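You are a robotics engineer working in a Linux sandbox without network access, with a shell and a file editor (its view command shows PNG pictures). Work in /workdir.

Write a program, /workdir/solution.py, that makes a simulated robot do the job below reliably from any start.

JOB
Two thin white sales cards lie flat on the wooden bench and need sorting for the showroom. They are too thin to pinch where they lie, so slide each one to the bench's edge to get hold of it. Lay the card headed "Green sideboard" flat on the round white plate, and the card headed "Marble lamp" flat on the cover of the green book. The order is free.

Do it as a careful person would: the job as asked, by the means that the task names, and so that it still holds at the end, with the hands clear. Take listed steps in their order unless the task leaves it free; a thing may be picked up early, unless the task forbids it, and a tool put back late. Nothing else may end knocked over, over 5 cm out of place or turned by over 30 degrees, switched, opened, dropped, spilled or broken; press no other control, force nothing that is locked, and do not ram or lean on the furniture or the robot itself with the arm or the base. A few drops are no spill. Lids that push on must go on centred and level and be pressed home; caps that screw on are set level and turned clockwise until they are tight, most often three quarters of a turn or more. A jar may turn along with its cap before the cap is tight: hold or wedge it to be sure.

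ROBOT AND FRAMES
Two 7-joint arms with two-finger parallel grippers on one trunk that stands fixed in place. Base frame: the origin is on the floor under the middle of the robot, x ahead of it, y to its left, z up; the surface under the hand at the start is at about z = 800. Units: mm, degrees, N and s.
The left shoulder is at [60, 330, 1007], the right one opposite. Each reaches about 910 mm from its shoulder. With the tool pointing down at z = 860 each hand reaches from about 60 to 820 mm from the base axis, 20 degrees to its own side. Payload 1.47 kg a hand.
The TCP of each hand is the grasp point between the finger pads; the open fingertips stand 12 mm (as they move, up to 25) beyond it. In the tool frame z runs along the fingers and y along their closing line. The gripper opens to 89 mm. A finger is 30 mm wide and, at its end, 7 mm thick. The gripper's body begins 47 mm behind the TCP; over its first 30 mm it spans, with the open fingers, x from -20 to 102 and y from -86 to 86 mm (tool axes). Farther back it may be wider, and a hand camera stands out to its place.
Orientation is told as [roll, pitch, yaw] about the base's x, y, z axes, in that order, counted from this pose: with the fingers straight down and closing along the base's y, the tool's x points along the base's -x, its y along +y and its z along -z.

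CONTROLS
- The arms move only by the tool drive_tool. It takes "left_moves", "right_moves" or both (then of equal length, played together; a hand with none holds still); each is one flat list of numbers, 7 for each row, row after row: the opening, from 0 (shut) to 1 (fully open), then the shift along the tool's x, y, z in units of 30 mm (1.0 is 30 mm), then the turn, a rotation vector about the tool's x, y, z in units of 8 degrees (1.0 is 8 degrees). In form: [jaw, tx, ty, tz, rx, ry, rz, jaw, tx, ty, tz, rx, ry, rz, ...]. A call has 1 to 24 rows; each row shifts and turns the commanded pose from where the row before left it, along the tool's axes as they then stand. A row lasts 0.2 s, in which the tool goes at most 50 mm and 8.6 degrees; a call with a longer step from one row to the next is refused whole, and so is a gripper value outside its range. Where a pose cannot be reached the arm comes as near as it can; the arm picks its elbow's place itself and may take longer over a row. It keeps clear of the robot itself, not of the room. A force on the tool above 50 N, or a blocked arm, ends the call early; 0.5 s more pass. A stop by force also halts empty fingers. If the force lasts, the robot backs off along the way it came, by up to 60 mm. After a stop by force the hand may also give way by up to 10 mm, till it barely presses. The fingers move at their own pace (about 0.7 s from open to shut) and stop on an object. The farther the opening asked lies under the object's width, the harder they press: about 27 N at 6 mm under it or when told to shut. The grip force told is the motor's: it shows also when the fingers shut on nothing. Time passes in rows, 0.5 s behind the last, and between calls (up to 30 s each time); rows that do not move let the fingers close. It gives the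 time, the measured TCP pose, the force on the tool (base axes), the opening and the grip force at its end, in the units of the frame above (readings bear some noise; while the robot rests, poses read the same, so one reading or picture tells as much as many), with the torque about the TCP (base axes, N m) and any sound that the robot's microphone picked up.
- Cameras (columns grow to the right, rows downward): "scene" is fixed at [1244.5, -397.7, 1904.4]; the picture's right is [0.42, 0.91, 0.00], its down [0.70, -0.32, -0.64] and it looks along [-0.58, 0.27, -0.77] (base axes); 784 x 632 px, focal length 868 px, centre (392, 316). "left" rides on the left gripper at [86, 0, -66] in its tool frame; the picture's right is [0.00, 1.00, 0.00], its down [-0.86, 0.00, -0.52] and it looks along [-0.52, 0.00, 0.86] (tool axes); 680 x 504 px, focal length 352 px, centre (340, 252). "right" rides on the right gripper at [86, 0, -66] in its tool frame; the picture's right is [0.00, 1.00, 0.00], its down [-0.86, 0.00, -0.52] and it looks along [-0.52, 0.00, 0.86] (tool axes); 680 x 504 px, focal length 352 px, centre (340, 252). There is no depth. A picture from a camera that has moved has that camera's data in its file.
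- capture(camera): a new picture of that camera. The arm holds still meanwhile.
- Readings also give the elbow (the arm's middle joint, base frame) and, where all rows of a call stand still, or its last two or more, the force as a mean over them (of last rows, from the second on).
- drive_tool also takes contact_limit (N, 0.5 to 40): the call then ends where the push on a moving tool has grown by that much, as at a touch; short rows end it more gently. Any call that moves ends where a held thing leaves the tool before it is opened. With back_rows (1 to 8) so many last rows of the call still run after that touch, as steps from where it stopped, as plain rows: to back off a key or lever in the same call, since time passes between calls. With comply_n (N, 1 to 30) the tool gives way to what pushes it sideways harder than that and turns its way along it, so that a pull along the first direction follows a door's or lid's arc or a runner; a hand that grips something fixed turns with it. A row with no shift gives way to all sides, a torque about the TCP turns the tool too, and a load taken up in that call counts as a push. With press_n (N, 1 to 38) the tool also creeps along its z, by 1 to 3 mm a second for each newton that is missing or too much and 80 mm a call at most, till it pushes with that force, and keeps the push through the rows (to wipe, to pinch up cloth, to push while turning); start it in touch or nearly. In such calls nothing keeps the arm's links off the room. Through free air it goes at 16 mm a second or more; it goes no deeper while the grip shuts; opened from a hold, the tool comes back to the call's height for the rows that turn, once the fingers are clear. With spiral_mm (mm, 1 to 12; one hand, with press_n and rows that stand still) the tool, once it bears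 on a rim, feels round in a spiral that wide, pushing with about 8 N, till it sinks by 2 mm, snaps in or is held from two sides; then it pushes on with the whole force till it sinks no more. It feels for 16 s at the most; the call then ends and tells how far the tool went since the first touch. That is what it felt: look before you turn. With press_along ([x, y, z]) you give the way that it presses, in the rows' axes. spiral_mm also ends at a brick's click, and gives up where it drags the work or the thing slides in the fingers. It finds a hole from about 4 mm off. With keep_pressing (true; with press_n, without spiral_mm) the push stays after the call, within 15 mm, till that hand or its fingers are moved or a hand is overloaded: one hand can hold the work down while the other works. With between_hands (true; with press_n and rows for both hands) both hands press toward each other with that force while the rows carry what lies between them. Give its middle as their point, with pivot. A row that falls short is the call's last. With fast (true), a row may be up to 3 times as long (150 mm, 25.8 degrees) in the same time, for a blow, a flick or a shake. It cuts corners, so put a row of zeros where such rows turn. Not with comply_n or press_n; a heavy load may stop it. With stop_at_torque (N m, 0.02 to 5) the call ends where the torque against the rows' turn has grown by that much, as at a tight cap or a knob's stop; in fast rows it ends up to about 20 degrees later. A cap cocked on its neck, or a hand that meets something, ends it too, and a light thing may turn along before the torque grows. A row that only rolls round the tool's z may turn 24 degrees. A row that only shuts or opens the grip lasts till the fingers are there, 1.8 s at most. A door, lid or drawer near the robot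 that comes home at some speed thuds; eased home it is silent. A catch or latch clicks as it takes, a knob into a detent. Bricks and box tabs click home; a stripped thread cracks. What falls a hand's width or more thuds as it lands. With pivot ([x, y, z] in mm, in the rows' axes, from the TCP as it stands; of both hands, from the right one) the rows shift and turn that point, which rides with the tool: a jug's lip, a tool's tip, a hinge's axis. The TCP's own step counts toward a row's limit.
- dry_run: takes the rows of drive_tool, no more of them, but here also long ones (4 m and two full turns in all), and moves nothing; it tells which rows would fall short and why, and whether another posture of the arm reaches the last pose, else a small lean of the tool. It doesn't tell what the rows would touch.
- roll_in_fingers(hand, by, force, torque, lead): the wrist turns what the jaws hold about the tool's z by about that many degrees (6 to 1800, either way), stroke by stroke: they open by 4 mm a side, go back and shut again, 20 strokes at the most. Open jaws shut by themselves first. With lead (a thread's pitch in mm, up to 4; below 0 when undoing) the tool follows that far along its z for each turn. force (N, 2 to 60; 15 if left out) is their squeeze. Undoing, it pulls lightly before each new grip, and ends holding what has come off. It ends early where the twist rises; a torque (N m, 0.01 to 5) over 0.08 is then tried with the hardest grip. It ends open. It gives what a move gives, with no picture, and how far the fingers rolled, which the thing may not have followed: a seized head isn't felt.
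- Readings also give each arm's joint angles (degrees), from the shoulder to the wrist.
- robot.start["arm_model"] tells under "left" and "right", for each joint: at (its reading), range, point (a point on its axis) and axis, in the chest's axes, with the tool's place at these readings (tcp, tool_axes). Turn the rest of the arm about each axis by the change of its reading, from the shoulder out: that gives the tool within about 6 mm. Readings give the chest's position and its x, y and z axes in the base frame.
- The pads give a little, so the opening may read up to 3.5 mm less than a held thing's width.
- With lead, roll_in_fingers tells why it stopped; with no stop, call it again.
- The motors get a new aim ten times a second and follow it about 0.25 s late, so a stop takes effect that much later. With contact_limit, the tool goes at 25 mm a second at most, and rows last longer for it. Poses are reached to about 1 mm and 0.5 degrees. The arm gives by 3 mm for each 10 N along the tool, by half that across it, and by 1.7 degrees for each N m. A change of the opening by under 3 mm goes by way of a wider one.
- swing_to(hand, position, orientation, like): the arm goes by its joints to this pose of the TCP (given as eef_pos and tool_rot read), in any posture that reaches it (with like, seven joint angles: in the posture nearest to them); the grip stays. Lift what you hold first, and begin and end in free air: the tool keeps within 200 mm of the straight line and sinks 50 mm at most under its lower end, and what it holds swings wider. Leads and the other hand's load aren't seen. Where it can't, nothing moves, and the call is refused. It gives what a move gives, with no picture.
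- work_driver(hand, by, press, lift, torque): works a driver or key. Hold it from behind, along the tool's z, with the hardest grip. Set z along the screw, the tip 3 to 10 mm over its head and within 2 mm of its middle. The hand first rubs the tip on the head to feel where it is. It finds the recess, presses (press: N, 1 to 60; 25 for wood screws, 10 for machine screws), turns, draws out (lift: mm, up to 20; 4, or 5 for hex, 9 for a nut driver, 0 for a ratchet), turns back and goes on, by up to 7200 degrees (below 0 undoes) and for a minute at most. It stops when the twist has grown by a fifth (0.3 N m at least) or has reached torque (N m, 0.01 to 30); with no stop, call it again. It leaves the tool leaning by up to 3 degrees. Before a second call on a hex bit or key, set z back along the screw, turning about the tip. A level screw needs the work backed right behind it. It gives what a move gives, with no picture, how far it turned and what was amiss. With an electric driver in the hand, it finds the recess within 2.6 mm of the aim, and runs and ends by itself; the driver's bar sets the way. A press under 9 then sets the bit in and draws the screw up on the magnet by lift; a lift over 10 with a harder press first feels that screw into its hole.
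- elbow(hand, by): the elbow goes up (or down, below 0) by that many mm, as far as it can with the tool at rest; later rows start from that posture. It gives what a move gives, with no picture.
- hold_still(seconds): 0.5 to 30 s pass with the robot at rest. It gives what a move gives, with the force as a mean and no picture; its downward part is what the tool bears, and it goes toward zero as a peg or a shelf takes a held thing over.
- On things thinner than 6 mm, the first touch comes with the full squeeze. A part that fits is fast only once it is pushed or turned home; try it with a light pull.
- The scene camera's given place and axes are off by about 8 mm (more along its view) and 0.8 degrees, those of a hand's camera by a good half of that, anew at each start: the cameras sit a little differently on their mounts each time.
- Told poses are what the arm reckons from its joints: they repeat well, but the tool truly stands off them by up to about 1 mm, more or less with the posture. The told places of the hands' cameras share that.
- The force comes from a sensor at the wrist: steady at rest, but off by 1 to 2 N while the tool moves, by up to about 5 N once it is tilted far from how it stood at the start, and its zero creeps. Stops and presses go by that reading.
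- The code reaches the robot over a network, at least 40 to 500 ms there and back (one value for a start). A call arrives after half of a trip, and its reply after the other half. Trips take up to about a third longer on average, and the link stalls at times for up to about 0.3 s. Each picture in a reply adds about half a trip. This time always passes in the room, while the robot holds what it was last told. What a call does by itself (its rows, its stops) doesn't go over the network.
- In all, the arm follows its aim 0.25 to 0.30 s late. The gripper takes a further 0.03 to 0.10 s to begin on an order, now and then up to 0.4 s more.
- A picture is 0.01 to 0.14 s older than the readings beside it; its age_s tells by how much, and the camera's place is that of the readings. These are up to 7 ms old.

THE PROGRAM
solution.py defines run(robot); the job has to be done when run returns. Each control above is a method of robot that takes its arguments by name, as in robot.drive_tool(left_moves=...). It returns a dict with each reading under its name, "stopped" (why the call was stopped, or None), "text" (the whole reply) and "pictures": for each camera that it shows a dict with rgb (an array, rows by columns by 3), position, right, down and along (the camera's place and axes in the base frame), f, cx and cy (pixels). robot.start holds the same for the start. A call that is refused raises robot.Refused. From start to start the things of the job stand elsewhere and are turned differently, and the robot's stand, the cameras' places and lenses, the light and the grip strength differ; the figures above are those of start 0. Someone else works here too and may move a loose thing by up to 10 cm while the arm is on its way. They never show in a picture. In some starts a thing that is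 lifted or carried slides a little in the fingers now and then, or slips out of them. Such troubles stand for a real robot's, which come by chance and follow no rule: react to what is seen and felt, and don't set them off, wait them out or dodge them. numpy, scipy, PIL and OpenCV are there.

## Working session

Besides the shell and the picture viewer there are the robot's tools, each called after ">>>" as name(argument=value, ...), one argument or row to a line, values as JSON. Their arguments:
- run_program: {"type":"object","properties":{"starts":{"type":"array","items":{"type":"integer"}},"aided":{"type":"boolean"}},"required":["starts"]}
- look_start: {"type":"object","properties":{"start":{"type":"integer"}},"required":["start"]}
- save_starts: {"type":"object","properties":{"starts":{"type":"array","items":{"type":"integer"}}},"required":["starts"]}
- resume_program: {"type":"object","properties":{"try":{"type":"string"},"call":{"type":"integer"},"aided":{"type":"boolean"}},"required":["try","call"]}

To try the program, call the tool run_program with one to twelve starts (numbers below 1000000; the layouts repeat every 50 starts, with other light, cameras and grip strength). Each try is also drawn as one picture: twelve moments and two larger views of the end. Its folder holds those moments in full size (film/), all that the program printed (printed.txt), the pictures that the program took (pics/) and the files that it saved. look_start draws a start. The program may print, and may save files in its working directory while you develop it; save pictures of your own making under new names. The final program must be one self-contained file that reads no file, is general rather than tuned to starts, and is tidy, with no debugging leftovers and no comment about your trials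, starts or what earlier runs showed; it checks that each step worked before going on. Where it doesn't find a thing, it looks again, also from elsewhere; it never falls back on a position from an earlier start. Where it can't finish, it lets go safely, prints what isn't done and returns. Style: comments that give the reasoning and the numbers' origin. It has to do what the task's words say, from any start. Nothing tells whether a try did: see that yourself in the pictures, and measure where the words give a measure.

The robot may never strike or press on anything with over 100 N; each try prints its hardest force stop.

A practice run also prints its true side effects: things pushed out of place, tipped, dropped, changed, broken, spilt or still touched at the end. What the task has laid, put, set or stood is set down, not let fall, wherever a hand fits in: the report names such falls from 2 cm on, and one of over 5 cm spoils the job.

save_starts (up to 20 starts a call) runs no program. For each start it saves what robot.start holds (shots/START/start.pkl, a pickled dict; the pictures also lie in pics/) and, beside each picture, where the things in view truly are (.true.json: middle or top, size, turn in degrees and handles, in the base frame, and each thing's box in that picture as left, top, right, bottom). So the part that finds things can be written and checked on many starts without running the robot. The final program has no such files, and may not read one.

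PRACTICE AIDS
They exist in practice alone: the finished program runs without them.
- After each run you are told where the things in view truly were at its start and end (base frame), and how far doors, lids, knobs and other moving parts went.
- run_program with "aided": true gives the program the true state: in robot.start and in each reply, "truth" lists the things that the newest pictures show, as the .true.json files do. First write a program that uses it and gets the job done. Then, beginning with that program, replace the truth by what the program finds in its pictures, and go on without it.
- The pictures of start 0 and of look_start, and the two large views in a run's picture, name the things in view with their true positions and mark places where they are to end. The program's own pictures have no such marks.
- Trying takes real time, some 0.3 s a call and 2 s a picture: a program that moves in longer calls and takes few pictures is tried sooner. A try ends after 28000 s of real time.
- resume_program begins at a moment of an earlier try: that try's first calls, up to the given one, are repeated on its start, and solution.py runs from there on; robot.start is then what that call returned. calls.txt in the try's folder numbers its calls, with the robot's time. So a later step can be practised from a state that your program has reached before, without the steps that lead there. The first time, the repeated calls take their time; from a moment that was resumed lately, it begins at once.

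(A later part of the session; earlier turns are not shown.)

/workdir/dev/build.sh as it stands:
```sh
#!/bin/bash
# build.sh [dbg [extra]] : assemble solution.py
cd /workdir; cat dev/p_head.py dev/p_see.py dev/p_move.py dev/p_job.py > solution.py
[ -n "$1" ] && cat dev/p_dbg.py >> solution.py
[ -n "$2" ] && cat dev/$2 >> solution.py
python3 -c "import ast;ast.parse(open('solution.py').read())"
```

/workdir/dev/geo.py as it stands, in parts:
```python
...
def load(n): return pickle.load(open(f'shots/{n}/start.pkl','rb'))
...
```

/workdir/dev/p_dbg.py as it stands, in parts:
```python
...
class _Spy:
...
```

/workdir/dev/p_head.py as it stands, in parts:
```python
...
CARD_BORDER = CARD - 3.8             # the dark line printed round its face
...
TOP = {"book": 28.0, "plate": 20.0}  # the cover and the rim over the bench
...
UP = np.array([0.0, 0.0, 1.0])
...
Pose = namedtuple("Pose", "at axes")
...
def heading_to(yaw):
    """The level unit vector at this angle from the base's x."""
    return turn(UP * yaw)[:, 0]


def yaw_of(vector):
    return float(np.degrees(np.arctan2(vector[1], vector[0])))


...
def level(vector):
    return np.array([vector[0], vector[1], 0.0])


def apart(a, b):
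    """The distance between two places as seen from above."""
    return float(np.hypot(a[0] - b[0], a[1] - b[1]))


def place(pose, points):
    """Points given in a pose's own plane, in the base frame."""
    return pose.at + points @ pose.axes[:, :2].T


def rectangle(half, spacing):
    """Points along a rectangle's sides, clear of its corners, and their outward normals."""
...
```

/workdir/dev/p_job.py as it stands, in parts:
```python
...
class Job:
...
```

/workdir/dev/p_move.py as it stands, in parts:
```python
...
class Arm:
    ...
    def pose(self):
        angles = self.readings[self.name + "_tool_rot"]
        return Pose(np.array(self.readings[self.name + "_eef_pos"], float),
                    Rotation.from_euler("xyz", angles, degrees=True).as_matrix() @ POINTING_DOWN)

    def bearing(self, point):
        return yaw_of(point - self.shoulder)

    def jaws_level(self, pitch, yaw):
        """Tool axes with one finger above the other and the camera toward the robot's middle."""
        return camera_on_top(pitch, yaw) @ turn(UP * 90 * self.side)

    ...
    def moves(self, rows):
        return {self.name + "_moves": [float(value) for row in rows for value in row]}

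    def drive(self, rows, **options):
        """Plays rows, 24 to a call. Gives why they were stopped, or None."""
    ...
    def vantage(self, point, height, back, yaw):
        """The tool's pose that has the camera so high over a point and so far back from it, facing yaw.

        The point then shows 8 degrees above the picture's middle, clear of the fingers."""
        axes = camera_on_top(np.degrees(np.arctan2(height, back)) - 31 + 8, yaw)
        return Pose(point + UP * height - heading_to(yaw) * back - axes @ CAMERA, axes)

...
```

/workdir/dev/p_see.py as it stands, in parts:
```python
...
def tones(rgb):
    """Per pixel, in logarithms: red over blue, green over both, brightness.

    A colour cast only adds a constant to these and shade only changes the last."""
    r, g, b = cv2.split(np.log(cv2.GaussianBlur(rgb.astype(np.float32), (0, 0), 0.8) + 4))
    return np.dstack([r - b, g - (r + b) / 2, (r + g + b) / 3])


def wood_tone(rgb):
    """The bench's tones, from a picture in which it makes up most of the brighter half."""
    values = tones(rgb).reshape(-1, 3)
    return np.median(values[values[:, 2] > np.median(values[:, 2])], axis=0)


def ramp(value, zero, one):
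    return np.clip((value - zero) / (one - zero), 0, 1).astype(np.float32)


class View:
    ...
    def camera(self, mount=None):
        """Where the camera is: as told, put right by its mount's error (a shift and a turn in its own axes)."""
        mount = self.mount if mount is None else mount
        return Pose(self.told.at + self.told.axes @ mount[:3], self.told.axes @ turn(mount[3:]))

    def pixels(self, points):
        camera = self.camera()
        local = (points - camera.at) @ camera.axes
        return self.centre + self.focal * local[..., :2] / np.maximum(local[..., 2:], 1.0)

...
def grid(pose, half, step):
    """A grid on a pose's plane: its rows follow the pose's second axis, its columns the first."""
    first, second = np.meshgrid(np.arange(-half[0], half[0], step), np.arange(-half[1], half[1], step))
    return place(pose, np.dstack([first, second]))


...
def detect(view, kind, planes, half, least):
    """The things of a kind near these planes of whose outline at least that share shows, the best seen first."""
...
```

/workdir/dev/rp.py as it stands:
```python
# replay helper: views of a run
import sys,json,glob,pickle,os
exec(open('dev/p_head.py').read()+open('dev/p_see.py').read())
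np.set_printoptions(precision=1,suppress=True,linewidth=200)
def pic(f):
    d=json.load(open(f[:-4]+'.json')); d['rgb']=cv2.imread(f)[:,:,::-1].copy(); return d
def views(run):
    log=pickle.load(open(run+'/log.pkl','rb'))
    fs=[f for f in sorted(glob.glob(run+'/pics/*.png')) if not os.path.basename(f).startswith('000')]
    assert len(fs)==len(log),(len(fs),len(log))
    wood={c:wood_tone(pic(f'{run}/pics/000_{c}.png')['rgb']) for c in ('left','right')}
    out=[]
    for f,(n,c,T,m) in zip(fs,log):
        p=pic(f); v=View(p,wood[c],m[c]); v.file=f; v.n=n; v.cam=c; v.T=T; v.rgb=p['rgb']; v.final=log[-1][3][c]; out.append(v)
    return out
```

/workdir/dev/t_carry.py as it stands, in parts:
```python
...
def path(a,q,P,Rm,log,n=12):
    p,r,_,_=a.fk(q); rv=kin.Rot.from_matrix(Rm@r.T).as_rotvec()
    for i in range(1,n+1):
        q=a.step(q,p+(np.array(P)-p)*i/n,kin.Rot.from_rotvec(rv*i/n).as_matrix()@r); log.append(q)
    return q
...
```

View /workdir/dev/a.jpg

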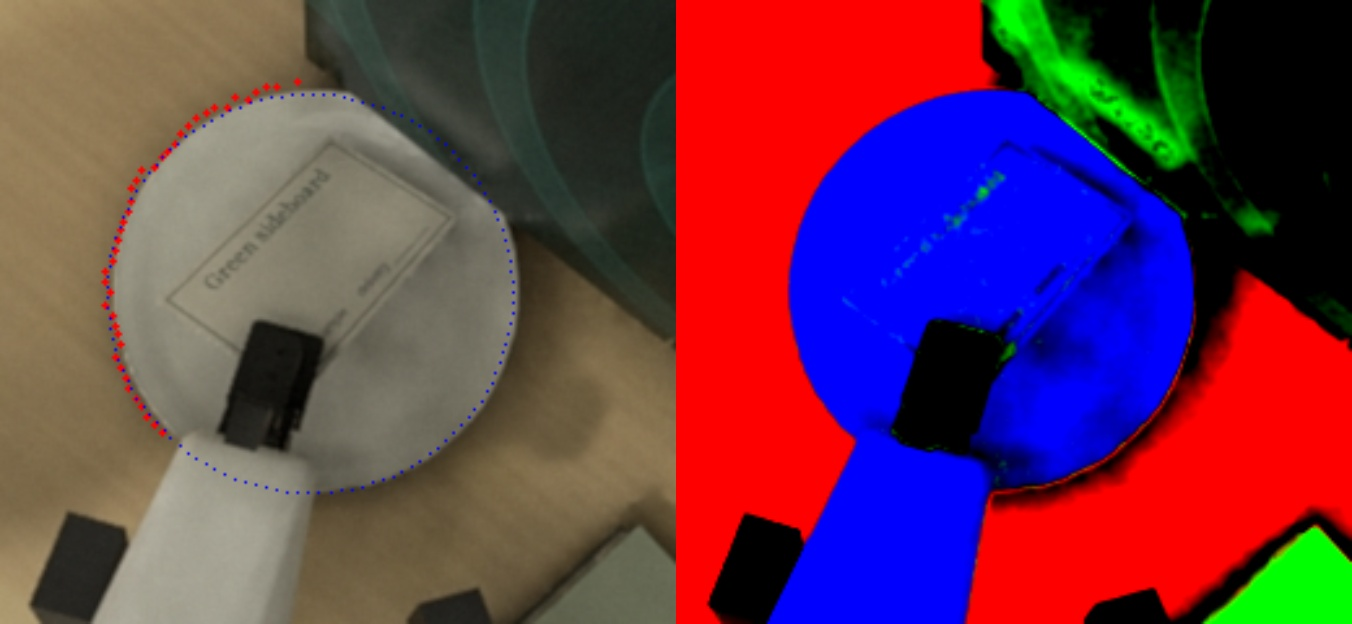

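```bash
cd /workdir; for s in 69 102 2; do echo == $s; grep -E "held thing left|= check_hold|Looking again|= survey" runs/040_start$s/printed.txt | sed -E 's/\| (Marbl|book|plate|edge).*//; s/q=\[.*stopped/stopped/' | cut -c1-130 | tail -n +3; done | head -150
```

```text
== 69
= check_hold held [ 0.5 -0.  63.4] Marbl [353.6 -87.5 849.5] y160 t9.3
= check_hold held [-0.3 -0.  62.8] Marbl [636.2 -80.  863.7] y163 t19.9
= survey Marbl [632.4 -86.2 832.2] y168 t0.6 | Green [517.8 350.  802.4] y159 t2.1 
= survey Marbl [637.7 -80.3 831.4] y168 t1.2 
Looking again: the left arm fell short of [206. 104. 867.]
= survey Green [312.  103.8 802.4] y158 t2.1 
= check_hold held [ 0.3 -0.  69. ] Green [358.8 104.6 849.5] y158 t9.0
= check_hold held [ 0.5 -0.  70.2] Green [717.3 203.1 860.1] y-180 t22.9
Looking again: the plate cannot be seen under the card
= survey Green [498.  140.6 802.8] y170 t2.3 
= check_hold held [-0.3  0.  61.1] Green [351.3 104.3 851.3] y170 t9.0
    [298] t=542.6 drive l [495.6, 144.5, 884.5] F=[1.4, 0.8, 0.8] w=0.0 stopped in row 13 (left hand): the held thing left the too
Looking again: the card slipped out of the fingers
= survey Green [462.3 147.  803. ] y16 t1.8 
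= check_hold held [ 1.2 -0.  65.4] Green [355.8 104.5 850.3] y15 t8.9
= check_hold held [ 1.3 -0.  66.7] Green [717.9 201.6 859.1] y40 t24.1
Looking again: the plate cannot be seen under the card
= survey Green [495.4 144.  802.3] y24 t2.4 
= check_hold held [-0.5  0.  65.6] Green [355.4 104.3 849.5] y24 t9.1
= check_hold held [-0.2  0.  67.9] Green [718.7 202.  857.5] y49 t23.2
Looking again: the plate cannot be seen under the card
= survey Green [496.5 140.6 802.5] y35 t2.5 
= check_hold held [ 0.1  0.  67.9] Green [357.7 106.9 849. ] y35 t9.3
= check_hold held [ 0.3  0.  69.2] Green [717.6 202.5 858.8] y61 t23.0
Looking again: the plate cannot be seen under the card
= survey Green [496.4 140.4 801.7] y47 t2.5 
= check_hold held [ 0. -0. 51.] Green [340.9 104.8 851.3] y47 t9.1
= check_hold held [ 0.3 -0.  52.2] Green [718.2 202.9 857.9] y73 t25.1
Looking again: the plate cannot be seen under the card
= survey Green [499.  130.3 801.7] y67 t2.7 
= check_hold held [-0.8 -0.  43.6] Green [333.5 102.6 853.9] y68 t8.7
= check_hold held [-0.5 -0.  45.7] Green [719.4 202.5 859.1] y94 t27.9
Looking again: the plate cannot be seen under the card
= survey Green [498.  136.5 801.2] y85 t2.5 
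= check_hold held [-1.3 -0.  44.1] Green [333.8 103.6 853.2] y86 t8.4
    [676] t=1272.8 drive l [399.6, 125.3, 876.5] F=[3.6, 0.8, 0.4] w=0.0 stopped in row 11 (left hand): the held thing left the to
Looking again: the card slipped out of the fingers
= survey Green [383.  121.3 801.8] y98 t2.1 
= check_hold held [ 0.2  0.  44.3] Green [334.6 104.5 853.6] y98 t8.5
    [721] t=1353.7 drive l [419.6, 133.0, 877.2] F=[2.6, 0.3, 0.8] w=0.0 stopped in row 11 (left hand): the held thing left the to
Looking again: the card slipped out of the fingers
= survey Green [390.1 136.6 801.3] y115 t2.3 
= check_hold held [ 0.3  0.  44.1] Green [334.2 104.6 853.9] y115 t8.7
    [769] t=1439.3 drive l [468.4, 141.8, 880.4] F=[3.0, 1.4, 1.6] w=0.0 stopped in row 13 (left hand): the held thing left the to
Looking again: the card slipped out of the fingers
= survey Green [410.8 156.  801.7] y129 t2.2 
= check_hold held [-0.1  0.  45.5] Green [335.2 103.3 852.3] y128 t9.1
= check_hold held [ 0.6  0.  46.9] Green [719.2 201.4 860.8] y149 t26.1
Looking again: the plate cannot be seen under the card
== 102
= check_hold held [ 0.9  0.  40.3] Marbl [ 330.3 -104.4  848.2] y65 t9.5
= check_hold held [ 2.5 -0.  40.5] Marbl [633.3 -34.5 861.4] y23 t25.1
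= survey Marbl [627.6 -35.5 829.9] y27 t1.6 
= survey Marbl [631.7 -31.8 828.5] y27 t2.1 
= check_hold held [-0.9  0.  36. ] Green [327.3 125.2 850. ] y57 t9.6
Looking again: "Green sideboard" cannot be seen in the fingers
= survey Green [436.6  11.9 801.8] y60 t2.5 
= check_hold held [-0.2 -0.  38.6] Green [329.8 105.4 850.3] y61 t9.3
Looking again: "Green sideboard" cannot be seen in the fingers
= survey Green [437.   14.9 802.1] y61 t2.3 
= check_hold held [ 0.3 -0.  38.6] Green [329.9 103.7 851.1] y62 t9.4
Looking again: "Green sideboard" cannot be seen in the fingers
= survey Green [436.1  15.9 802. ] y63 t2.8 
= check_hold held [-0.1  0.  36.4] Green [327.6 104.4 851.2] y64 t9.2
Looking again: "Green sideboard" cannot be seen in the fingers
= survey Green [436.7  15.3 802.2] y64 t2.2 
= check_hold held [-0.1  0.  37.4] Green [328.6 104.3 850.8] y65 t9.2
    [458] t=835.1 drive l [364.0, 177.3, 875.5] F=[-0.1, 2.9, 1.5] w=0.0 stopped in row 13 (left hand): the held thing left the to
Looking again: the card slipped out of the fingers
= survey Green [394.8 172.9 802.7] y109 t1.9 
= check_hold held [ 0.2  0.  35.2] Green [326.1 105.5 851.5] y109 t9.1
Looking again: "Green sideboard" cannot be seen in the fingers
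= survey Green [437.4  26.1 801.7] y101 t2.4 
= check_hold held [ 1.4 -0.  38.2] Green [329.5 103.2 851.5] y101 t8.7
Looking again: "Green sideboard" cannot be seen in the fingers
= survey Green [438.7  24.9 801.4] y95 t2.9 
= check_hold held [ 0.8  0.  38.5] Green [329.4 102.8 851.4] y95 t8.6
Looking again: "Green sideboard" cannot be seen in the fingers
= survey Green [436.6  22.9 801.9] y89 t4.2 
= check_hold held [-0.1  0.  35.8] Green [326.5 103.1 850.5] y90 t8.9
Looking again: "Green sideboard" cannot be seen in the fingers
= survey Green [438.3  22.1 801.6] y86 t2.5 
= check_hold held [ 1.  0. 38.] Green [328.7 102.3 850.4] y86 t8.9
Looking again: "Green sideboard" cannot be seen in the fingers
    [796] t=1460.8 drive l [404.7, 23.3, 869.3] F=[-1.8, 0.4, 2.5] w=0.0 stopped in row 1 (left hand): the held thing left the too
= survey plate [611.1 422.8 826.6] y0 t0.0 
= check_hold held [ 0.9 -0.  38.2] Green [329.4 104.9 849.7] y84 t9.2
Looking again: "Green sideboard" cannot be seen in the fingers
= survey Green [437.4  20.4 801.4] y82 t2.2 
= check_hold held [-0.1  0.  39. ] Green [330.  103.3 851.2] y83 t9.0
Looking again: "Green sideboard" cannot be seen in the fingers
== 2
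= check_hold held [ 1.3  0.  40.5] Marbl [ 330.5 -105.3  851.1] y65 t9.4
= check_hold held [ 0.9  0.  39.7] Marbl [630.8 -36.5 862.7] y24 t25.1
= survey Marbl [626.4 -36.3 828.4] y26 t1.5 
= check_hold held [ 0.5  0.  38.8] Green [329.3 124.3 851.2] y57 t9.1
Looking again: "Green sideboard" cannot be seen in the fingers
= survey Green [498.7 130.1 800.2] y74 t2.2 
= check_hold held [-0.5  0.  37.2] Green [327.5 106.8 851.8] y74 t8.9
Looking again: "Green sideboard" cannot be seen in the fingers
= survey Green [497.9 136.6 800.4] y89 t2.6 
= check_hold held [ 0.1 -0.  40.5] Green [329.9 102.9 852.6] y89 t8.7
Looking again: "Green sideboard" cannot be seen in the fingers
= survey Marbl [634.5 -55.  799.3] y25 t8.4 | Green [500.3 139.  800.5] y102 t2.2 
Looking again: "Marble lamp" is not where it was
= survey Green [500.5 139.  800.5] y102 t2.6 
= check_hold held [-0.2 -0.  39.2] Green [329.6 104.  851.5] y101 t9.1
Looking again: "Green sideboard" cannot be seen in the fingers
= survey Green [498.6 139.2 800.9] y112 t2.4 
= check_hold held [ 1.4 -0.  39.9] Green [330.3 101.2 851.6] y111 t9.2
Looking again: "Green sideboard" cannot be seen in the fingers
= survey Green [498.2 140.9 800.7] y120 t2.4 
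= check_hold held [ 0.5  0.  38.7] Green [329.1 102.9 852.3] y120 t9.2
Looking again: "Green sideboard" cannot be seen in the fingers
= survey Green [496.2 144.8 800.8] y127 t2.3 
= check_hold held [ 2.3  0.  40.9] Green [331.  102.  851.1] y125 t9.2
Looking again: "Green sideboard" cannot be seen in the fingers
= survey Green [496.6 146.5 800.7] y131 t2.3 
= check_hold held [ 0.9  0.  49.3] Green [339.9 100.6 849.7] y130 t9.3
Looking again: "Green sideboard" cannot be seen in the fingers
= survey Green [496.8 146.8 800.9] y137 t2.5 
= check_hold held [ 1.5  0.  54.2] Green [344.8 101.3 848.3] y136 t9.4
= check_hold held [ 0.6  0.  53.4] Green [614.  426.2 858.5] y179 t25.3
= survey Green [604.6 427.  811.3] y175 t4.4 
```

```bash
cd /workdir; cat > dev/x_probe.py <<'E'


def run(robot):
    r=_Spy(robot)
    r.start=dict(robot.start); r.start['pictures']={c:{'rgb':np.random.randint(0,255,(20,20,3)).astype(np.uint8)} for c in ('left','right')}
    job=Job(r); a=job.left; a.gap=0.0
    at,axes=a.pose
    print(at, robot.start['left_width'])
    over=Pose(np.array([664.,178,882]),a.jaws_level(25,24))
    dipped=Pose(over.at+level(at-over.at)*(1-60/380),a.jaws_level(25,3.8))
    rows=a.rows([dipped,over],30,5)
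    print(len(rows), a.drive(rows))
    robot.capture(camera='scene')
    print('\n'.join([' '*100]*22))
E
dev/build.sh dbg x_probe.py; sed -n 674,677p runs/040_start69/calls.txt; sed -n 295,299p runs/040_start69/calls.txt
```

```text
674 1270.1 s drive_tool
675 1270.2 s dry_run
676 1272.8 s drive_tool
677 1275.0 s drive_tool
295 535.7 s capture
296 539.5 s drive_tool
297 539.6 s dry_run
298 542.6 s drive_tool
299 544.8 s drive_tool
```

>>> resume_program(
  try="040_start69",
  call=297,
)

```text
start 69: the program ran to its end; ended at 543 s after 2 calls; force stops 0; side effects: card is still touched; card doesn't lie flat; picture: runs/041_start69/film.png
truly, at the start (base frame, mm): sideboard sales card middle [518.0, 350.0, 800.0], turned -21.0 degrees; side plate middle [712.0, 200.0, 810.0], turned -90.0 degrees; lamp sales card middle [428.0, 140.0, 800.0], turned 161.0 degrees; dark linen book middle [636.0, -80.0, 814.0], turned -98.0 degrees; right cabinet door middle [806.0, -65.0, 1000.0], turned to 0.0 degrees (shut 0.0, open 100.0)
truly, at the end (base frame, mm): sideboard sales card middle [715.0, 200.0, 855.0], turned 13.0 degrees; side plate middle [712.0, 200.0, 810.0], turned -90.0 degrees; lamp sales card middle [637.0, -80.0, 828.0], turned 168.0 degrees; dark linen book middle [636.0, -80.0, 814.0], turned -98.0 degrees; left cabinet door middle [806.0, 165.0, 1000.0], turned to 0.0 degrees (shut 0.0, open 100.0); right cabinet door middle [806.0, -65.0, 1000.0], turned to 0.0 degrees (shut 0.0, open 100.0); ink pad lid middle [840.0, 460.0, 814.0], turned to -0.0 degrees (shut 0.0, open 175.0); ink pad middle [841.0, 460.0, 806.0], turned -90.0 degrees; kitchen scale tare button middle [579.0, -415.0, 819.0], slid to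 -0.0 (shut 0.0, open 2.0); new bulb middle [965.0, 417.0, 828.0], turned -90.0 degrees; glass candle holder middle [610.0, -540.0, 865.0], turned -90.0 degrees; bulb carton middle [965.0, 450.0, 815.0], turned -90.0 degrees; kitchen scale middle [665.0, -360.0, 809.0], turned -90.0 degrees; rubber stamp middle [740.0, 605.0, 839.0], turned -90.0 degrees; new bulb middle [965.0, 483.0, 828.0], turned -90.0 degrees
truly, parts that move: right cabinet door turns from 0 (shut) to 100 (open) degrees: 0 at the start, 0 to 0 on the way, 0 at the end; kitchen scale tare button slides from 0 (shut) to 2 (open) mm: -0 at the start, -0 to -0 on the way, -0 at the end; left cabinet door turns from 0 (shut) to 100 (open) degrees: 0 at the start, 0 to 0 on the way, 0 at the end; ink pad lid turns from 0 (shut) to 175 (open) degrees: -0 at the start, -0 to -0 on the way, -0 at the end
[290.5 103.2 860.5] 0.4
    [1] t=543.2 drive l [664.9, 177.0, 880.6] F=[-0.5, 0.0, 0.9] w=0.4 q=[36, 25, -13, 116, -104, 41, 49] el=[203, 240, 1252] 
15 None
```

```bash
cd /workdir; grep -v '^\s*$' runs/041_start69/printed.txt | cut -c1-400
```

```text
[290.5 103.2 860.5] 0.4
    [1] t=543.2 drive l [664.9, 177.0, 880.6] F=[-0.5, 0.0, 0.9] w=0.4 q=[36, 25, -13, 116, -104, 41, 49] el=[203, 240, 1252] 
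15 None
```

```bash
cd /workdir; cat > dev/x_probe.py <<'E'


def run(robot):
    r=_Spy(robot)
    r.start=dict(robot.start); r.start['pictures']={c:{'rgb':np.random.randint(0,255,(20,20,3)).astype(np.uint8)} for c in ('left','right')}
    job=Job(r); a=job.left; a.gap=0.0
    at,axes=a.pose
    print(at, robot.start['left_width'])
    over=Pose(np.array([664.,178,882]),a.jaws_level(25,24))
    dipped=Pose(over.at+level(at-over.at)*(1-60/380),a.jaws_level(25,24))
    rows=a.rows([dipped,over],30,5)
    print(len(rows), a.drive(rows))
    robot.capture(camera='scene')
    print('\n'.join([' '*100]*22))
E
dev/build.sh dbg x_probe.py
```

```text
(no output)
```

>>> resume_program(
  try="040_start69",
  call=297,
)

```text
start 69: the program ran to its end; ended at 544 s after 2 calls; force stops 0; side effects: card is still touched; card doesn't lie flat; picture: runs/042_start69/film.png
truly, at the start (base frame, mm): sideboard sales card middle [518.0, 350.0, 800.0], turned -21.0 degrees; side plate middle [712.0, 200.0, 810.0], turned -90.0 degrees; lamp sales card middle [428.0, 140.0, 800.0], turned 161.0 degrees; dark linen book middle [636.0, -80.0, 814.0], turned -98.0 degrees; right cabinet door middle [806.0, -65.0, 1000.0], turned to 0.0 degrees (shut 0.0, open 100.0)
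truly, at the end (base frame, mm): sideboard sales card middle [714.0, 199.0, 855.0], turned 13.0 degrees; side plate middle [712.0, 200.0, 810.0], turned -90.0 degrees; lamp sales card middle [637.0, -80.0, 828.0], turned 168.0 degrees; dark linen book middle [636.0, -80.0, 814.0], turned -98.0 degrees; left cabinet door middle [806.0, 165.0, 1000.0], turned to 0.0 degrees (shut 0.0, open 100.0); right cabinet door middle [806.0, -65.0, 1000.0], turned to 0.0 degrees (shut 0.0, open 100.0); ink pad lid middle [840.0, 460.0, 814.0], turned to -0.0 degrees (shut 0.0, open 175.0); ink pad middle [841.0, 460.0, 806.0], turned -90.0 degrees; kitchen scale tare button middle [579.0, -415.0, 819.0], slid to -0.0 (shut 0.0, open 2.0); new bulb middle [965.0, 417.0, 828.0], turned -90.0 degrees; glass candle holder middle [610.0, -540.0, 865.0], turned -90.0 degrees; bulb carton middle [965.0, 450.0, 815.0], turned -90.0 degrees; kitchen scale middle [665.0, -360.0, 809.0], turned -90.0 degrees; rubber stamp middle [740.0, 605.0, 839.0], turned -90.0 degrees; new bulb middle [965.0, 483.0, 828.0], turned -90.0 degrees
truly, parts that move: right cabinet door turns from 0 (shut) to 100 (open) degrees: 0 at the start, 0 to 0 on the way, 0 at the end; kitchen scale tare button slides from 0 (shut) to 2 (open) mm: -0 at the start, -0 to -0 on the way, -0 at the end; left cabinet door turns from 0 (shut) to 100 (open) degrees: 0 at the start, 0 to 0 on the way, 0 at the end; ink pad lid turns from 0 (shut) to 175 (open) degrees: -0 at the start, -0 to -0 on the way, -0 at the end
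[290.5 103.2 860.5] 0.4
    [1] t=543.6 drive l [664.5, 176.6, 880.9] F=[-0.2, -0.4, 0.8] w=0.4 q=[35, 24, -11, 117, -104, 41, 49] el=[203, 242, 1253] 
17 None
```

```bash
cd /workdir; grep -v '^\s*$' runs/042_start69/printed.txt | cut -c1-400
```

```text
[290.5 103.2 860.5] 0.4
    [1] t=543.6 drive l [664.5, 176.6, 880.9] F=[-0.2, -0.4, 0.8] w=0.4 q=[35, 24, -11, 117, -104, 41, 49] el=[203, 242, 1253] 
17 None
```

```bash
cd /workdir; cat > dev/x_probe.py <<'E'


def run(robot):
    s=robot.start
    print({k:s[k] for k in s if k in ('stopped','time_s','text') or k.endswith(('eef_pos','width','gripper_force'))})
    robot.capture(camera='scene'); robot.capture(camera='left')
    print('\n'.join([' '*100]*22))
E
dev/build.sh dbg x_probe.py
```

```text
(no output)
```

>>> resume_program(
  try="040_start69",
  call=298,
)

```text
start 69: the program ran to its end; ended at 544 s after 2 calls; force stops 0; side effects: card is still touched; card doesn't lie flat; picture: runs/043_start69/film.png
truly, at the start (base frame, mm): sideboard sales card middle [518.0, 350.0, 800.0], turned -21.0 degrees; side plate middle [712.0, 200.0, 810.0], turned -90.0 degrees; lamp sales card middle [428.0, 140.0, 800.0], turned 161.0 degrees; dark linen book middle [636.0, -80.0, 814.0], turned -98.0 degrees; right cabinet door middle [806.0, -65.0, 1000.0], turned to 0.0 degrees (shut 0.0, open 100.0)
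truly, at the end (base frame, mm): sideboard sales card middle [717.0, 200.0, 858.0], turned 12.0 degrees; side plate middle [712.0, 200.0, 810.0], turned -90.0 degrees; lamp sales card middle [637.0, -80.0, 828.0], turned 168.0 degrees; dark linen book middle [636.0, -80.0, 814.0], turned -98.0 degrees; left cabinet door middle [806.0, 165.0, 1000.0], turned to 0.0 degrees (shut 0.0, open 100.0); right cabinet door middle [806.0, -65.0, 1000.0], turned to 0.0 degrees (shut 0.0, open 100.0); ink pad lid middle [840.0, 460.0, 814.0], turned to -0.0 degrees (shut 0.0, open 175.0); ink pad middle [841.0, 460.0, 806.0], turned -90.0 degrees; kitchen scale tare button middle [579.0, -415.0, 819.0], slid to -0.0 (shut 0.0, open 2.0); glass candle holder middle [610.0, -540.0, 865.0], turned -90.0 degrees; bulb carton middle [965.0, 450.0, 815.0], turned -90.0 degrees; kitchen scale middle [665.0, -360.0, 809.0], turned -90.0 degrees; rubber stamp middle [740.0, 605.0, 839.0], turned -90.0 degrees; new bulb middle [965.0, 483.0, 828.0], turned -90.0 degrees
truly, parts that move: right cabinet door turns from 0 (shut) to 100 (open) degrees: 0 at the start, 0 to 0 on the way, 0 at the end; kitchen scale tare button slides from 0 (shut) to 2 (open) mm: -0 at the start, -0 to -0 on the way, -0 at the end; left cabinet door turns from 0 (shut) to 100 (open) degrees: 0 at the start, 0 to 0 on the way, 0 at the end; ink pad lid turns from 0 (shut) to 175 (open) degrees: -0 at the start, -0 to -0 on the way, -0 at the end
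, 1007.0]\nchest axes: [[1.0, 0.0, 0.0001], [0.0, 1.0, 0.0], [-0.0001, 0.0, 1.0]]", 'time_s': 543.7, 'left_eef_pos': [666.5, 178.0, 882.9], 'left_width': 0.4, 'left_gripper_force': 19.5, 'right_eef_pos': [390.1, -378.4, 1149.2], 'right_width': 88.8, 'right_gripper_force': 0.0}
```

```bash
cd /workdir; grep -v '^\s*$' runs/043_start69/printed.txt | cut -c1-1400
```

```text
{'stopped': None, 'text': "time_s: 543.7\nleft_eef_pos: [666.5, 178.0, 882.9]\nleft_tool_rot: [-66.0, -0.1, 113.3]\nleft_wrist_force: [-0.4, -0.2, 0.7]\nleft_wrist_torque: [-0.03, 0.06, -0.02]\nleft_width: 0.4\nleft_gripper_force: 19.5\nleft_joint angles: [34.7, 24.4, -11.1, 116.8, -105.9, 42.0, 50.2]\nleft_elbow: [203.8, 243.1, 1253.0]\nright_eef_pos: [390.1, -378.4, 1149.2]\nright_tool_rot: [0.2, 20.1, -180.0]\nright_wrist_force: [1.0, 0.2, 0.0]\nright_wrist_torque: [-0.04, 0.14, -0.01]\nright_width: 88.8\nright_gripper_force: 0.0\nright_joint angles: [38.8, -51.4, -26.6, 127.7, -27.0, 80.7, 17.6]\nright_elbow: [-80.9, -473.1, 1227.1]\nleft joints allow a turn about the tool's z of: [220.0, -120.0]\nchest position: [-0.0, -0.0, 1007.0]\nchest axes: [[1.0, 0.0, 0.0001], [0.0, 1.0, 0.0], [-0.0001, 0.0, 1.0]]", 'time_s': 543.7, 'left_eef_pos': [666.5, 178.0, 882.9], 'left_width': 0.4, 'left_gripper_force': 19.5, 'right_eef_pos': [390.1, -378.4, 1149.2], 'right_width': 88.8, 'right_gripper_force': 0.0}
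```

```bash
cd /workdir; cat > dev/x_probe.py <<'E'


def run(robot):
    r=robot
    st=dict(robot.start); st['pictures']={c:{'rgb':np.random.randint(0,255,(20,20,3)).astype(np.uint8)} for c in ('left','right')}
    class R: pass
    rr=R(); rr.start=st; rr.drive_tool=robot.drive_tool; rr.Refused=robot.Refused
    job=Job(rr); a=job.left; a.gap=0.0
    home=a.pose; at=home.at
    rng=np.random.default_rng(_SEED)
    for i in range(40):
        over=Pose(np.array([664.,178,882])+rng.normal(0,3,3),a.jaws_level(25,24))
        dipped=Pose(over.at+level(at-over.at)*(1-60/380),a.jaws_level(25,_EARLY))
        for what,goals in (('out',[dipped,over]),('back',[dipped,home])):
            s=a.drive(a.rows(goals,30,5))
            if s or a.readings['left_width']<0.2:
                print(i,what,a.readings['time_s'],a.pose.at,a.readings['left_width'],s); return
    print('no slip',a.readings['time_s'])
_SEED=1;_EARLY=24
E
dev/build.sh dbg x_probe.py
```

```text
(no output)
```

>>> resume_program(
  try="040_start69",
  call=297,
)

```text
start 69: the program ran to its end; ended at 572 s after 8 calls; force stops 0; side effects: none; picture: runs/044_start69/film.png
truly, at the start (base frame, mm): sideboard sales card middle [518.0, 350.0, 800.0], turned -21.0 degrees; side plate middle [712.0, 200.0, 810.0], turned -90.0 degrees; lamp sales card middle [428.0, 140.0, 800.0], turned 161.0 degrees; dark linen book middle [636.0, -80.0, 814.0], turned -98.0 degrees; right cabinet door middle [806.0, -65.0, 1000.0], turned to 0.0 degrees (shut 0.0, open 100.0)
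truly, at the end (base frame, mm): sideboard sales card middle [411.0, 131.0, 800.0], turned 7.0 degrees; side plate middle [712.0, 200.0, 810.0], turned -90.0 degrees; lamp sales card middle [637.0, -80.0, 828.0], turned 168.0 degrees; dark linen book middle [636.0, -80.0, 814.0], turned -98.0 degrees; kitchen scale tare button middle [579.0, -415.0, 819.0], slid to -0.0 (shut 0.0, open 2.0); glass candle holder middle [610.0, -540.0, 865.0], turned -90.0 degrees; kitchen scale middle [665.0, -360.0, 809.0], turned -90.0 degrees
truly, parts that move: right cabinet door turns from 0 (shut) to 100 (open) degrees: 0 at the start, 0 to 0 on the way, 0 at the end; kitchen scale tare button slides from 0 (shut) to 2 (open) mm: -0 at the start, -0 to -0 on the way, -0 at the end; left cabinet door turns from 0 (shut) to 100 (open) degrees: 0 at the start, 0 to 0 on the way, 0 at the end; ink pad lid turns from 0 (shut) to 175 (open) degrees: -0 at the start, -0 to -0 on the way, -0 at the end
3 back 572.4 [292.5 102.3 860.7] 0.0 stopped in row 17 (left hand): the held thing left the tool; the commanded pose is now the measured one
```

```bash
cd /workdir; sed -i 's/^_SEED=.*/_SEED=1;_EARLY=3.8/' dev/x_probe.py; dev/build.sh dbg x_probe.py
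```

```text
(no output)
```

>>> resume_program(
  try="040_start69",
  call=297,
)

```text
start 69: the program ran to its end; ended at 572 s after 8 calls; force stops 0; side effects: none; picture: runs/045_start69/film.png
truly, at the start (base frame, mm): sideboard sales card middle [518.0, 350.0, 800.0], turned -21.0 degrees; side plate middle [712.0, 200.0, 810.0], turned -90.0 degrees; lamp sales card middle [428.0, 140.0, 800.0], turned 161.0 degrees; dark linen book middle [636.0, -80.0, 814.0], turned -98.0 degrees; right cabinet door middle [806.0, -65.0, 1000.0], turned to 0.0 degrees (shut 0.0, open 100.0)
truly, at the end (base frame, mm): sideboard sales card middle [418.0, 108.0, 800.0], turned 4.0 degrees; side plate middle [712.0, 200.0, 810.0], turned -90.0 degrees; lamp sales card middle [637.0, -80.0, 828.0], turned 168.0 degrees; dark linen book middle [636.0, -80.0, 814.0], turned -98.0 degrees; kitchen scale tare button middle [579.0, -415.0, 819.0], slid to -0.0 (shut 0.0, open 2.0); glass candle holder middle [610.0, -540.0, 865.0], turned -90.0 degrees; kitchen scale middle [665.0, -360.0, 809.0], turned -90.0 degrees
truly, parts that move: right cabinet door turns from 0 (shut) to 100 (open) degrees: 0 at the start, 0 to 0 on the way, 0 at the end; kitchen scale tare button slides from 0 (shut) to 2 (open) mm: -0 at the start, -0 to -0 on the way, -0 at the end; left cabinet door turns from 0 (shut) to 100 (open) degrees: 0 at the start, 0 to 0 on the way, 0 at the end; ink pad lid turns from 0 (shut) to 175 (open) degrees: -0 at the start, -0 to -0 on the way, -0 at the end
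3 back 572.1 [290.9 104.4 861.9] 0.0 stopped in row 15 (left hand): the held thing left the tool; the commanded pose is now the measured one
```

```bash
cd /workdir; python3 - <<'E'
import glob,re,collections
held=collections.Counter(); empty=collections.Counter()
for f in glob.glob('runs/0[1-4]*_start*/printed.txt'):
    mode=None
    for l in open(f):
        if l.startswith('> '):
            w=l.split()[1]
            if w=='hover': mode='held'
            elif w=='slide': mode='empty'
            elif w in('check_hold',): pass
            else: mode=None
        m=re.search(r' w=([\d.-]+) ',l)
        if m and mode and float(m[1])<5 and 'held thing' not in l: (held if mode=='held' else empty)[float(m[1])]+=1
print(sorted(held.items())); print(sorted(empty.items()))
E
```

```text
[(0.0, 13), (0.3, 70), (0.4, 71), (0.5, 10), (2.8, 1)]
[(0.0, 1716)]
```

```bash
cd /workdir; cat > dev/x_probe.py <<'E'


def run(robot):
    st=dict(robot.start); st['pictures']={c:{'rgb':np.random.randint(0,255,(20,20,3)).astype(np.uint8)} for c in ('left','right')}
    class R: pass
    rr=R(); rr.start=st; rr.drive_tool=robot.drive_tool; rr.Refused=robot.Refused; rr.dry_run=robot.dry_run
    job=Job(rr); a=job.left; a.gap=0.0; w=job.right
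    out=[]
    for (x,y),yaw in (((611,421),44),((560,470),45),((720,440),44),((560,330),35),((680,330),35),((571,230),24),((571,230),45),((720,230),45),((700,90),15),((600,-50),-15),((600,-50),45)):
        t=np.array([x,y,800.])
        a.drive(a.rows([Pose(t+UP*78-heading_to(yaw)*35,a.jaws_level(26,yaw))],30,5))
        res={}
        for h in (380,420,460,500):
            for b in (50,110,170,230):
                for s in (-15,0,15,30):
                    g=w.vantage(t,h,b,w.bearing(t)+s)
                    txt=robot.dry_run(**w.moves(w.rows([g],200,40)))['text']
                    res[h,b,s]='ok' if 'every row' in txt else 'S' if 'stretched' in txt else 'M' if 'meet' in txt else 'J'
        out.append((t,yaw,a.pose,np.array(a.readings['left_elbow']),res))
    _pk.dump([(t,y,tuple(p),e,r) for t,y,p,e,r in out],open('grid.pkl','wb'))
E
dev/build.sh dbg x_probe.py; sed -n 248,250p runs/040_start102/calls.txt
```

```text
248 442.7 s dry_run
249 448.0 s drive_tool
250 448.1 s dry_run
```

>>> resume_program(
  try="040_start102",
  call=249,
)

```text
start 102: the program ran to its end; ended at 563 s after 715 calls; force stops 0; side effects: card is still touched; card doesn't lie flat; picture: runs/046_start102/film.png
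truly, at the start (base frame, mm): sideboard sales card middle [347.0, 320.0, 800.0], turned 57.0 degrees; side plate middle [611.0, 421.0, 810.0], turned 112.0 degrees; lamp sales card middle [420.0, -110.0, 800.0], turned -115.0 degrees; dark linen book middle [630.0, -34.0, 814.0], turned 175.0 degrees; right cabinet door middle [806.0, -65.0, 1000.0], turned to 0.0 degrees (shut 0.0, open 100.0); left cabinet door middle [806.0, 165.0, 1000.0], turned to 0.0 degrees (shut 0.0, open 100.0)
truly, at the end (base frame, mm): sideboard sales card middle [599.0, -50.0, 861.0], turned 108.0 degrees; side plate middle [611.0, 421.0, 810.0], turned 112.0 degrees; lamp sales card middle [631.0, -32.0, 828.0], turned -153.0 degrees; dark linen book middle [630.0, -34.0, 814.0], turned 175.0 degrees; right cabinet door middle [806.0, -65.0, 1000.0], turned to 0.0 degrees (shut 0.0, open 100.0); kitchen scale middle [665.0, -360.0, 809.0], turned -90.0 degrees; kitchen scale tare button middle [579.0, -415.0, 819.0], slid to -0.0 (shut 0.0, open 2.0); left cabinet door middle [806.0, 165.0, 1000.0], turned to 0.0 degrees (shut 0.0, open 100.0); glass candle holder middle [610.0, -540.0, 865.0], turned -90.0 degrees
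truly, parts that move: right cabinet door turns from 0 (shut) to 100 (open) degrees: 0 at the start, 0 to 0 on the way, 0 at the end; left cabinet door turns from 0 (shut) to 100 (open) degrees: 0 at the start, 0 to 0 on the way, 0 at the end; kitchen scale tare button slides from 0 (shut) to 2 (open) mm: -0 at the start, -0 to -0 on the way, -0 at the end; ink pad lid turns from 0 (shut) to 175 (open) degrees: -0 at the start, -0 to -0 on the way, -0 at the end
```

```bash
cd /workdir; cat > /tmp/g.py <<'E'
import pickle
exec(open('dev/p_head.py').read())
G=pickle.load(open('runs/046_start102/grid.pkl','rb'))
def segdist(p0,p1,q0,q1):
    s=np.linspace(0,1,40)[:,None]; A=p0+(p1-p0)*s; B=q0+(q1-q0)*s
    return np.linalg.norm(A[:,None]-B[None],axis=2).min()
keys=list(G[0][4])
tab={}
for t,yaw,(at,axes),el,res in G:
    z=axes[:,2]; wrist=at-230*z
    caps=[(at-55*z,at-150*z,38),(at-150*z,wrist,55),(wrist,el,62),(at+20*z,at-50*z,14)]
    card=Pose(at+z*40,np.column_stack([axes[:,0],z,axes[:,1]]))
    pts=place(card,rectangle(CARD_BORDER,12)[0])
    for k in keys:
        h,b,s=k; y=yaw_of(t-[60,-330,0])+s
        cam=t+UP*h-heading_to(y)*b
        vis=np.mean([all(segdist(p,cam,a,c)>r for a,c,r in caps) for p in pts])
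        tab.setdefault(k,[]).append((res[k],vis))
print(' '*16+' '.join(f'{int(t[0])},{int(t[1])},{y}'.rjust(11) for t,y,*_ in G))
for k in keys: print(str(k).ljust(16)+' '.join((f'{v:.2f}' if r=='ok' else r).rjust(11) for r,v in tab[k]))
E
python3 /tmp/g.py
```

```text
                 611,421,44  560,470,45  720,440,44  560,330,35  680,330,35  571,230,24  571,230,45  720,230,45   700,90,15 600,-50,-15  600,-50,45
(380, 50, -15)            M           M           M        0.94           S        0.94           M           M        0.94        0.94           M
(380, 50, 0)              M           M           S        0.94           S        0.94           M           M        0.94        0.94           M
(380, 50, 15)             S           S           S        0.94           S        0.94        0.94           M        0.94        0.94           M
(380, 50, 30)             S           S           S        0.94           S        0.94        0.94           S        0.94        0.94        0.94
(380, 110, -15)           M           M           M           M           M           M           M           M           M        0.94           M
(380, 110, 0)             M           M           M           M           M           M           M           M        0.94        0.94           M
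(380, 110, 15)            M           M           S        0.94        0.94        0.94           M           M        0.94        0.94           M
(380, 110, 30)            S           S           S        0.94        0.94        0.94        0.94        0.94        0.94        0.94           M
(380, 170, -15)           M           M           M           M           M           M           M           M           M        0.94           M
(380, 170, 0)             M           M           M           M           M           M           M           M           M        0.94           M
(380, 170, 15)            M           M           M        0.94        0.94        0.94           M           M        0.94        0.94           M
(380, 170, 30)         0.94        0.94           S        0.94        0.94        0.94        0.94        0.94        0.94        0.94           M
(380, 230, -15)           M           M           M           M           M           M           M           M           M        0.88           M
(380, 230, 0)             M           M           M           M           M           M           M           M           M        0.94           M
(380, 230, 15)         0.88        0.88           M        0.88        0.88        0.88           M           M        0.88        0.94           M
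(380, 230, 30)         0.91        0.94        0.88        0.94        0.94        0.94        0.88        0.88        0.94        0.94           M
(420, 50, -15)            S           S           S        0.94           S        0.94        0.94           M        0.94        0.94        0.94
(420, 50, 0)              S           S           S        0.94           S        0.94        0.94           S        0.94        0.94        0.94
(420, 50, 15)             S           S           S        0.94           S        0.94        0.94           S        0.94        0.94        0.94
(420, 50, 30)             S           S           S           S           S        0.94        0.94           S        0.94        0.94        0.94
(420, 110, -15)           M           M           M           M           M        0.94           M           M        0.94        0.94           M
(420, 110, 0)             M           M           M        0.94        0.94        0.94           M           M        0.94        0.94           M
(420, 110, 15)         0.94           S           S        0.94        0.94        0.94        0.94        0.94        0.94        0.94        0.94
(420, 110, 30)            S           S           S        0.94           S        0.94        0.94        0.94        0.94        0.94        0.94
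(420, 170, -15)           M           M           M           M           M           M           M           M           M        0.94           M
(420, 170, 0)             M           M           M           M           M        0.94           M           M        0.94        0.94           M
(420, 170, 15)         0.94        0.94           S        0.94        0.94        0.94           M           M        0.94        0.94           M
(420, 170, 30)         0.94        0.94           S        0.94        0.94        0.94        0.94        0.94        0.94        0.94        0.94
(420, 230, -15)           M           M           M           M           M           M           M           M           M        0.91           M
(420, 230, 0)             M           M           M           M           M        0.91           M           M        0.91        0.94           M
(420, 230, 15)         0.91        0.91        0.91        0.94        0.91        0.94        0.91           M        0.94        0.94           M
(420, 230, 30)         0.94        0.94           S        0.94        0.94        0.94        0.94        0.91        0.94        0.94        0.91
(460, 50, -15)            S           S           S        0.94           S        0.94        0.94           S        0.94        0.94        0.94
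(460, 50, 0)              S           S           S        0.94           S        0.94        0.94           S        0.94        0.94        0.94
(460, 50, 15)             S           S           S        0.94           S        0.94        0.94           S        0.94        0.94        0.94
(460, 50, 30)             S           S           S           S           S        0.94        0.94           S        0.94        0.94        0.94
(460, 110, -15)           M           M           S        0.94        0.94        0.94           M           M        0.94        0.94        0.94
(460, 110, 0)             S           S           S        0.94        0.94        0.94        0.94        0.94        0.94        0.94        0.94
(460, 110, 15)            S           S           S        0.94        0.94        0.94        0.94        0.94        0.94        0.94        0.94
(460, 110, 30)            S           S           S        0.94           S        0.94        0.94        0.94        0.94        0.94        0.94
(460, 170, -15)           M           M           M           M           M           M           M           M        0.94        0.94           M
(460, 170, 0)             M           M           S        0.94        0.94        0.94           M           M        0.94        0.94        0.94
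(460, 170, 15)         0.94        0.94           S        0.94        0.94        0.94        0.94        0.94        0.94        0.94        0.94
(460, 170, 30)         0.94           S           S        0.94        0.94        0.94        0.94        0.94        0.94        0.94        0.94
(460, 230, -15)           M           M           M           M           M           M           M           M           M        0.94           M
(460, 230, 0)             M           M           M        0.94        0.94        0.94           M           M        0.94        0.94           M
(460, 230, 15)         0.94        0.94        0.94        0.94        0.94        0.94        0.94        0.94        0.94        0.94        0.94
(460, 230, 30)         0.94        0.94           S        0.94        0.94        0.94        0.94        0.94        0.94        0.94        0.94
(500, 50, -15)            S           S           S           S           S        0.94        0.94           S        0.94        0.94        0.94
(500, 50, 0)              S           S           S           S           S        0.94        0.94           S        0.94        0.94        0.94
(500, 50, 15)             S           S           S           S           S        0.94        0.94           S        0.94        0.94        0.94
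(500, 50, 30)             S           S           S           S           S        0.94        0.94           S        0.94        0.94        0.94
(500, 110, -15)           S           S           S        0.94           S        0.94        0.94        0.94        0.94        0.94        0.94
(500, 110, 0)             S           S           S        0.94           S        0.94        0.94        0.94        0.94        0.94        0.94
(500, 110, 15)            S           S           S        0.94           S        0.94        0.94        0.94        0.94        0.94        0.94
(500, 110, 30)            S           S           S        0.94           S        0.94        0.94           S        0.94        0.94        0.94
(500, 170, -15)        0.94        0.94           S        0.94        0.94        0.94           M        0.94        0.94        0.94        0.94
(500, 170, 0)          0.94        0.94           S        0.94        0.94        0.94        0.94        0.94        0.94        0.94        0.94
(500, 170, 15)         0.94        0.94           S        0.94        0.94        0.94        0.94        0.94        0.94        0.94        0.94
(500, 170, 30)            S           S           S        0.94        0.94        0.94        0.94        0.94        0.94        0.94        0.94
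(500, 230, -15)           M           M        0.94           M        0.94        0.94           M        0.94        0.94        0.94        0.94
(500, 230, 0)          0.94        0.94        0.94        0.94        0.94        0.94        0.94        0.94        0.94        0.94        0.94
(500, 230, 15)         0.94        0.94        0.94        0.94        0.94        0.94        0.94        0.94        0.94        0.94        0.94
(500, 230, 30)         0.94        0.94           S        0.94        0.94        0.94        0.94        0.94        0.94        0.94        0.94
```

```bash
cd /workdir; ls runs/040_start69 | head; nproc; cat > dev/t_shade.py <<'E'
exec(open('dev/rp.py').read())
from multiprocessing import Pool
def truth(s):
    T={}
    for f in glob.glob(f'shots/{s%50}/pics/*.true.json'):
        t=json.load(open(f)); t=t if isinstance(t,list) else t.get('things',t)
        for x in t: T[x['name']]=x
    return {'plate':T['side plate'],'book':T['dark linen book']}
VAR=[(-1.1,-0.8),(-1.7,-1.3),(-2.4,-2.0)]
def one(run):
    s=int(run.split('start')[1]); T=truth(s); out=[]
    try: vs=views(run)
    except Exception as e: return []
    for v in vs[10:60]:
        w,g,l=cv2.split(tones(v.rgb)-wood_tone(pic(f'{run}/pics/000_{v.cam}.png')['rgb']).astype(np.float32))
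        for kind in TOP:
            c=np.array([*T[kind]['centre'][:2],800+TOP[kind]]); px=v.pixels(c)
            if v.camera().at[2]<1080 or not(140<px[0]<540 and 80<px[1]<330): continue
            row=[]
            for a,b in VAR:
                v.wood=ramp(w,-0.24,-0.08)*ramp(l,a,b)
                f=detect(v,kind,[Pose(c,np.eye(3))],(260,260),0.1)
                row.append((f[0].seen,apart(f[0].pose.at,c)) if f else (0,99))
            out.append((run,v.n,kind,v.camera().at[2],row))
    return out
if __name__=='__main__':
    runs=[r for r in sorted(glob.glob('runs/0*')) if os.path.exists(r+'/log.pkl') and r[5:8] in ('011','012','018','040')]
    with Pool(4) as p: R=sum(p.map(one,runs),[])
    pickle.dump(R,open('/tmp/shade.pkl','wb'))
    for kind in TOP:
        for high in (0,1):
            A=np.array([r[4] for r in R if r[2]==kind and (r[3]>1200)==high])
            print(kind,'high' if high else 'low',len(A))
            for i,var in enumerate(VAR): print('  ',var,'seen pct',np.percentile(A[:,i,0],[0,5,25,50]).round(2).tolist(),'err',np.percentile(A[:,i,1],[50,90,99,100]).round(1).tolist())
E
time python3 dev/t_shade.py
```

```text
calls.txt
film
film.png
log.pkl
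pics
printed.txt
solution.py
2
book low 95
   (-1.1, -0.8) seen pct [0.69, 0.75, 0.93, 0.99] err [0.9, 1.7, 4.5, 6.2]
   (-1.7, -1.3) seen pct [0.73, 0.82, 0.99, 1.0] err [1.0, 1.7, 4.5, 6.2]
   (-2.4, -2.0) seen pct [0.73, 0.82, 0.99, 1.0] err [1.0, 1.7, 4.5, 6.2]
book high 24
   (-1.1, -0.8) seen pct [0.58, 0.66, 0.73, 0.81] err [1.5, 2.7, 3.5, 3.6]
   (-1.7, -1.3) seen pct [0.74, 0.74, 0.77, 0.83] err [1.6, 2.7, 3.5, 3.6]
   (-2.4, -2.0) seen pct [0.74, 0.74, 0.77, 0.83] err [1.5, 2.7, 3.5, 3.6]
plate low 95
   (-1.1, -0.8) seen pct [0.71, 0.76, 0.81, 0.94] err [1.1, 2.9, 6.9, 7.2]
   (-1.7, -1.3) seen pct [0.72, 0.77, 0.82, 0.95] err [1.2, 2.5, 6.9, 7.2]
   (-2.4, -2.0) seen pct [0.72, 0.77, 0.82, 0.95] err [1.2, 2.5, 6.9, 7.2]
plate high 27
   (-1.1, -0.8) seen pct [0.32, 0.37, 0.56, 0.72] err [1.4, 2.4, 3.3, 3.4]
   (-1.7, -1.3) seen pct [0.4, 0.43, 0.61, 0.73] err [1.4, 2.6, 3.3, 3.3]
   (-2.4, -2.0) seen pct [0.39, 0.44, 0.62, 0.75] err [1.4, 2.8, 4.1, 4.3]
real	1m34.039s
user	2m53.602s
sys	0m9.733s
```

```bash
cd /workdir; cat > /tmp/w.py <<'E'
exec(open('dev/t_shade.py').read().split("if __name__")[0])
R=pickle.load(open('/tmp/shade.pkl','rb'))
ims=[]
for high in (0,1):
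    L=sorted([r for r in R if r[2]=='plate' and (r[3]>1200)==high],key=lambda r:r[4][1][0]); seen=set(); row=[]
    for run,n,kind,z,res in L:
        if run in seen: continue
        seen.add(run); v=[v for v in views(run) if v.n==n][0]
        w,g,l=cv2.split(tones(v.rgb)-wood_tone(pic(f'{run}/pics/000_{v.cam}.png')['rgb']).astype(np.float32))
        v.wood=ramp(w,-0.24,-0.08)*ramp(l,-1.7,-1.3)
        c=np.array([*truth(int(run.split('start')[1]))['plate']['centre'][:2],820.])
        f=detect(v,'plate',[Pose(c,np.eye(3))],(260,260),0.1)[0]
        im=v.rgb.copy(); Lr=(np.dstack([v.wood,v.green,v.white])*255).astype(np.uint8)
        for p in f.pixels: cv2.circle(im,(int(p[0]),int(p[1])),1,(255,0,0),-1)
        x,y=v.pixels(c); r=110 if high else 150
        cut=lambda a: cv2.resize(cv2.getRectSubPix(a,(2*r,2*r),(x,y)),(330,330))
        row.append(np.vstack([cut(im),cut(Lr)])); print(run,n,round(f.seen,2))
        if len(row)==4: break
    ims.append(np.hstack(row))
cv2.imwrite('dev/a.jpg',np.vstack(ims)[:,:,::-1])
E
python3 /tmp/w.py
```

```text
runs/018_start10 55 0.72
runs/012_start5 51 0.76
runs/040_start69 261 0.77
runs/012_start4 179 0.78
runs/040_start52 166 0.4
runs/040_start2 243 0.42
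runs/040_start102 257 0.44
runs/040_start69 239 0.56
```

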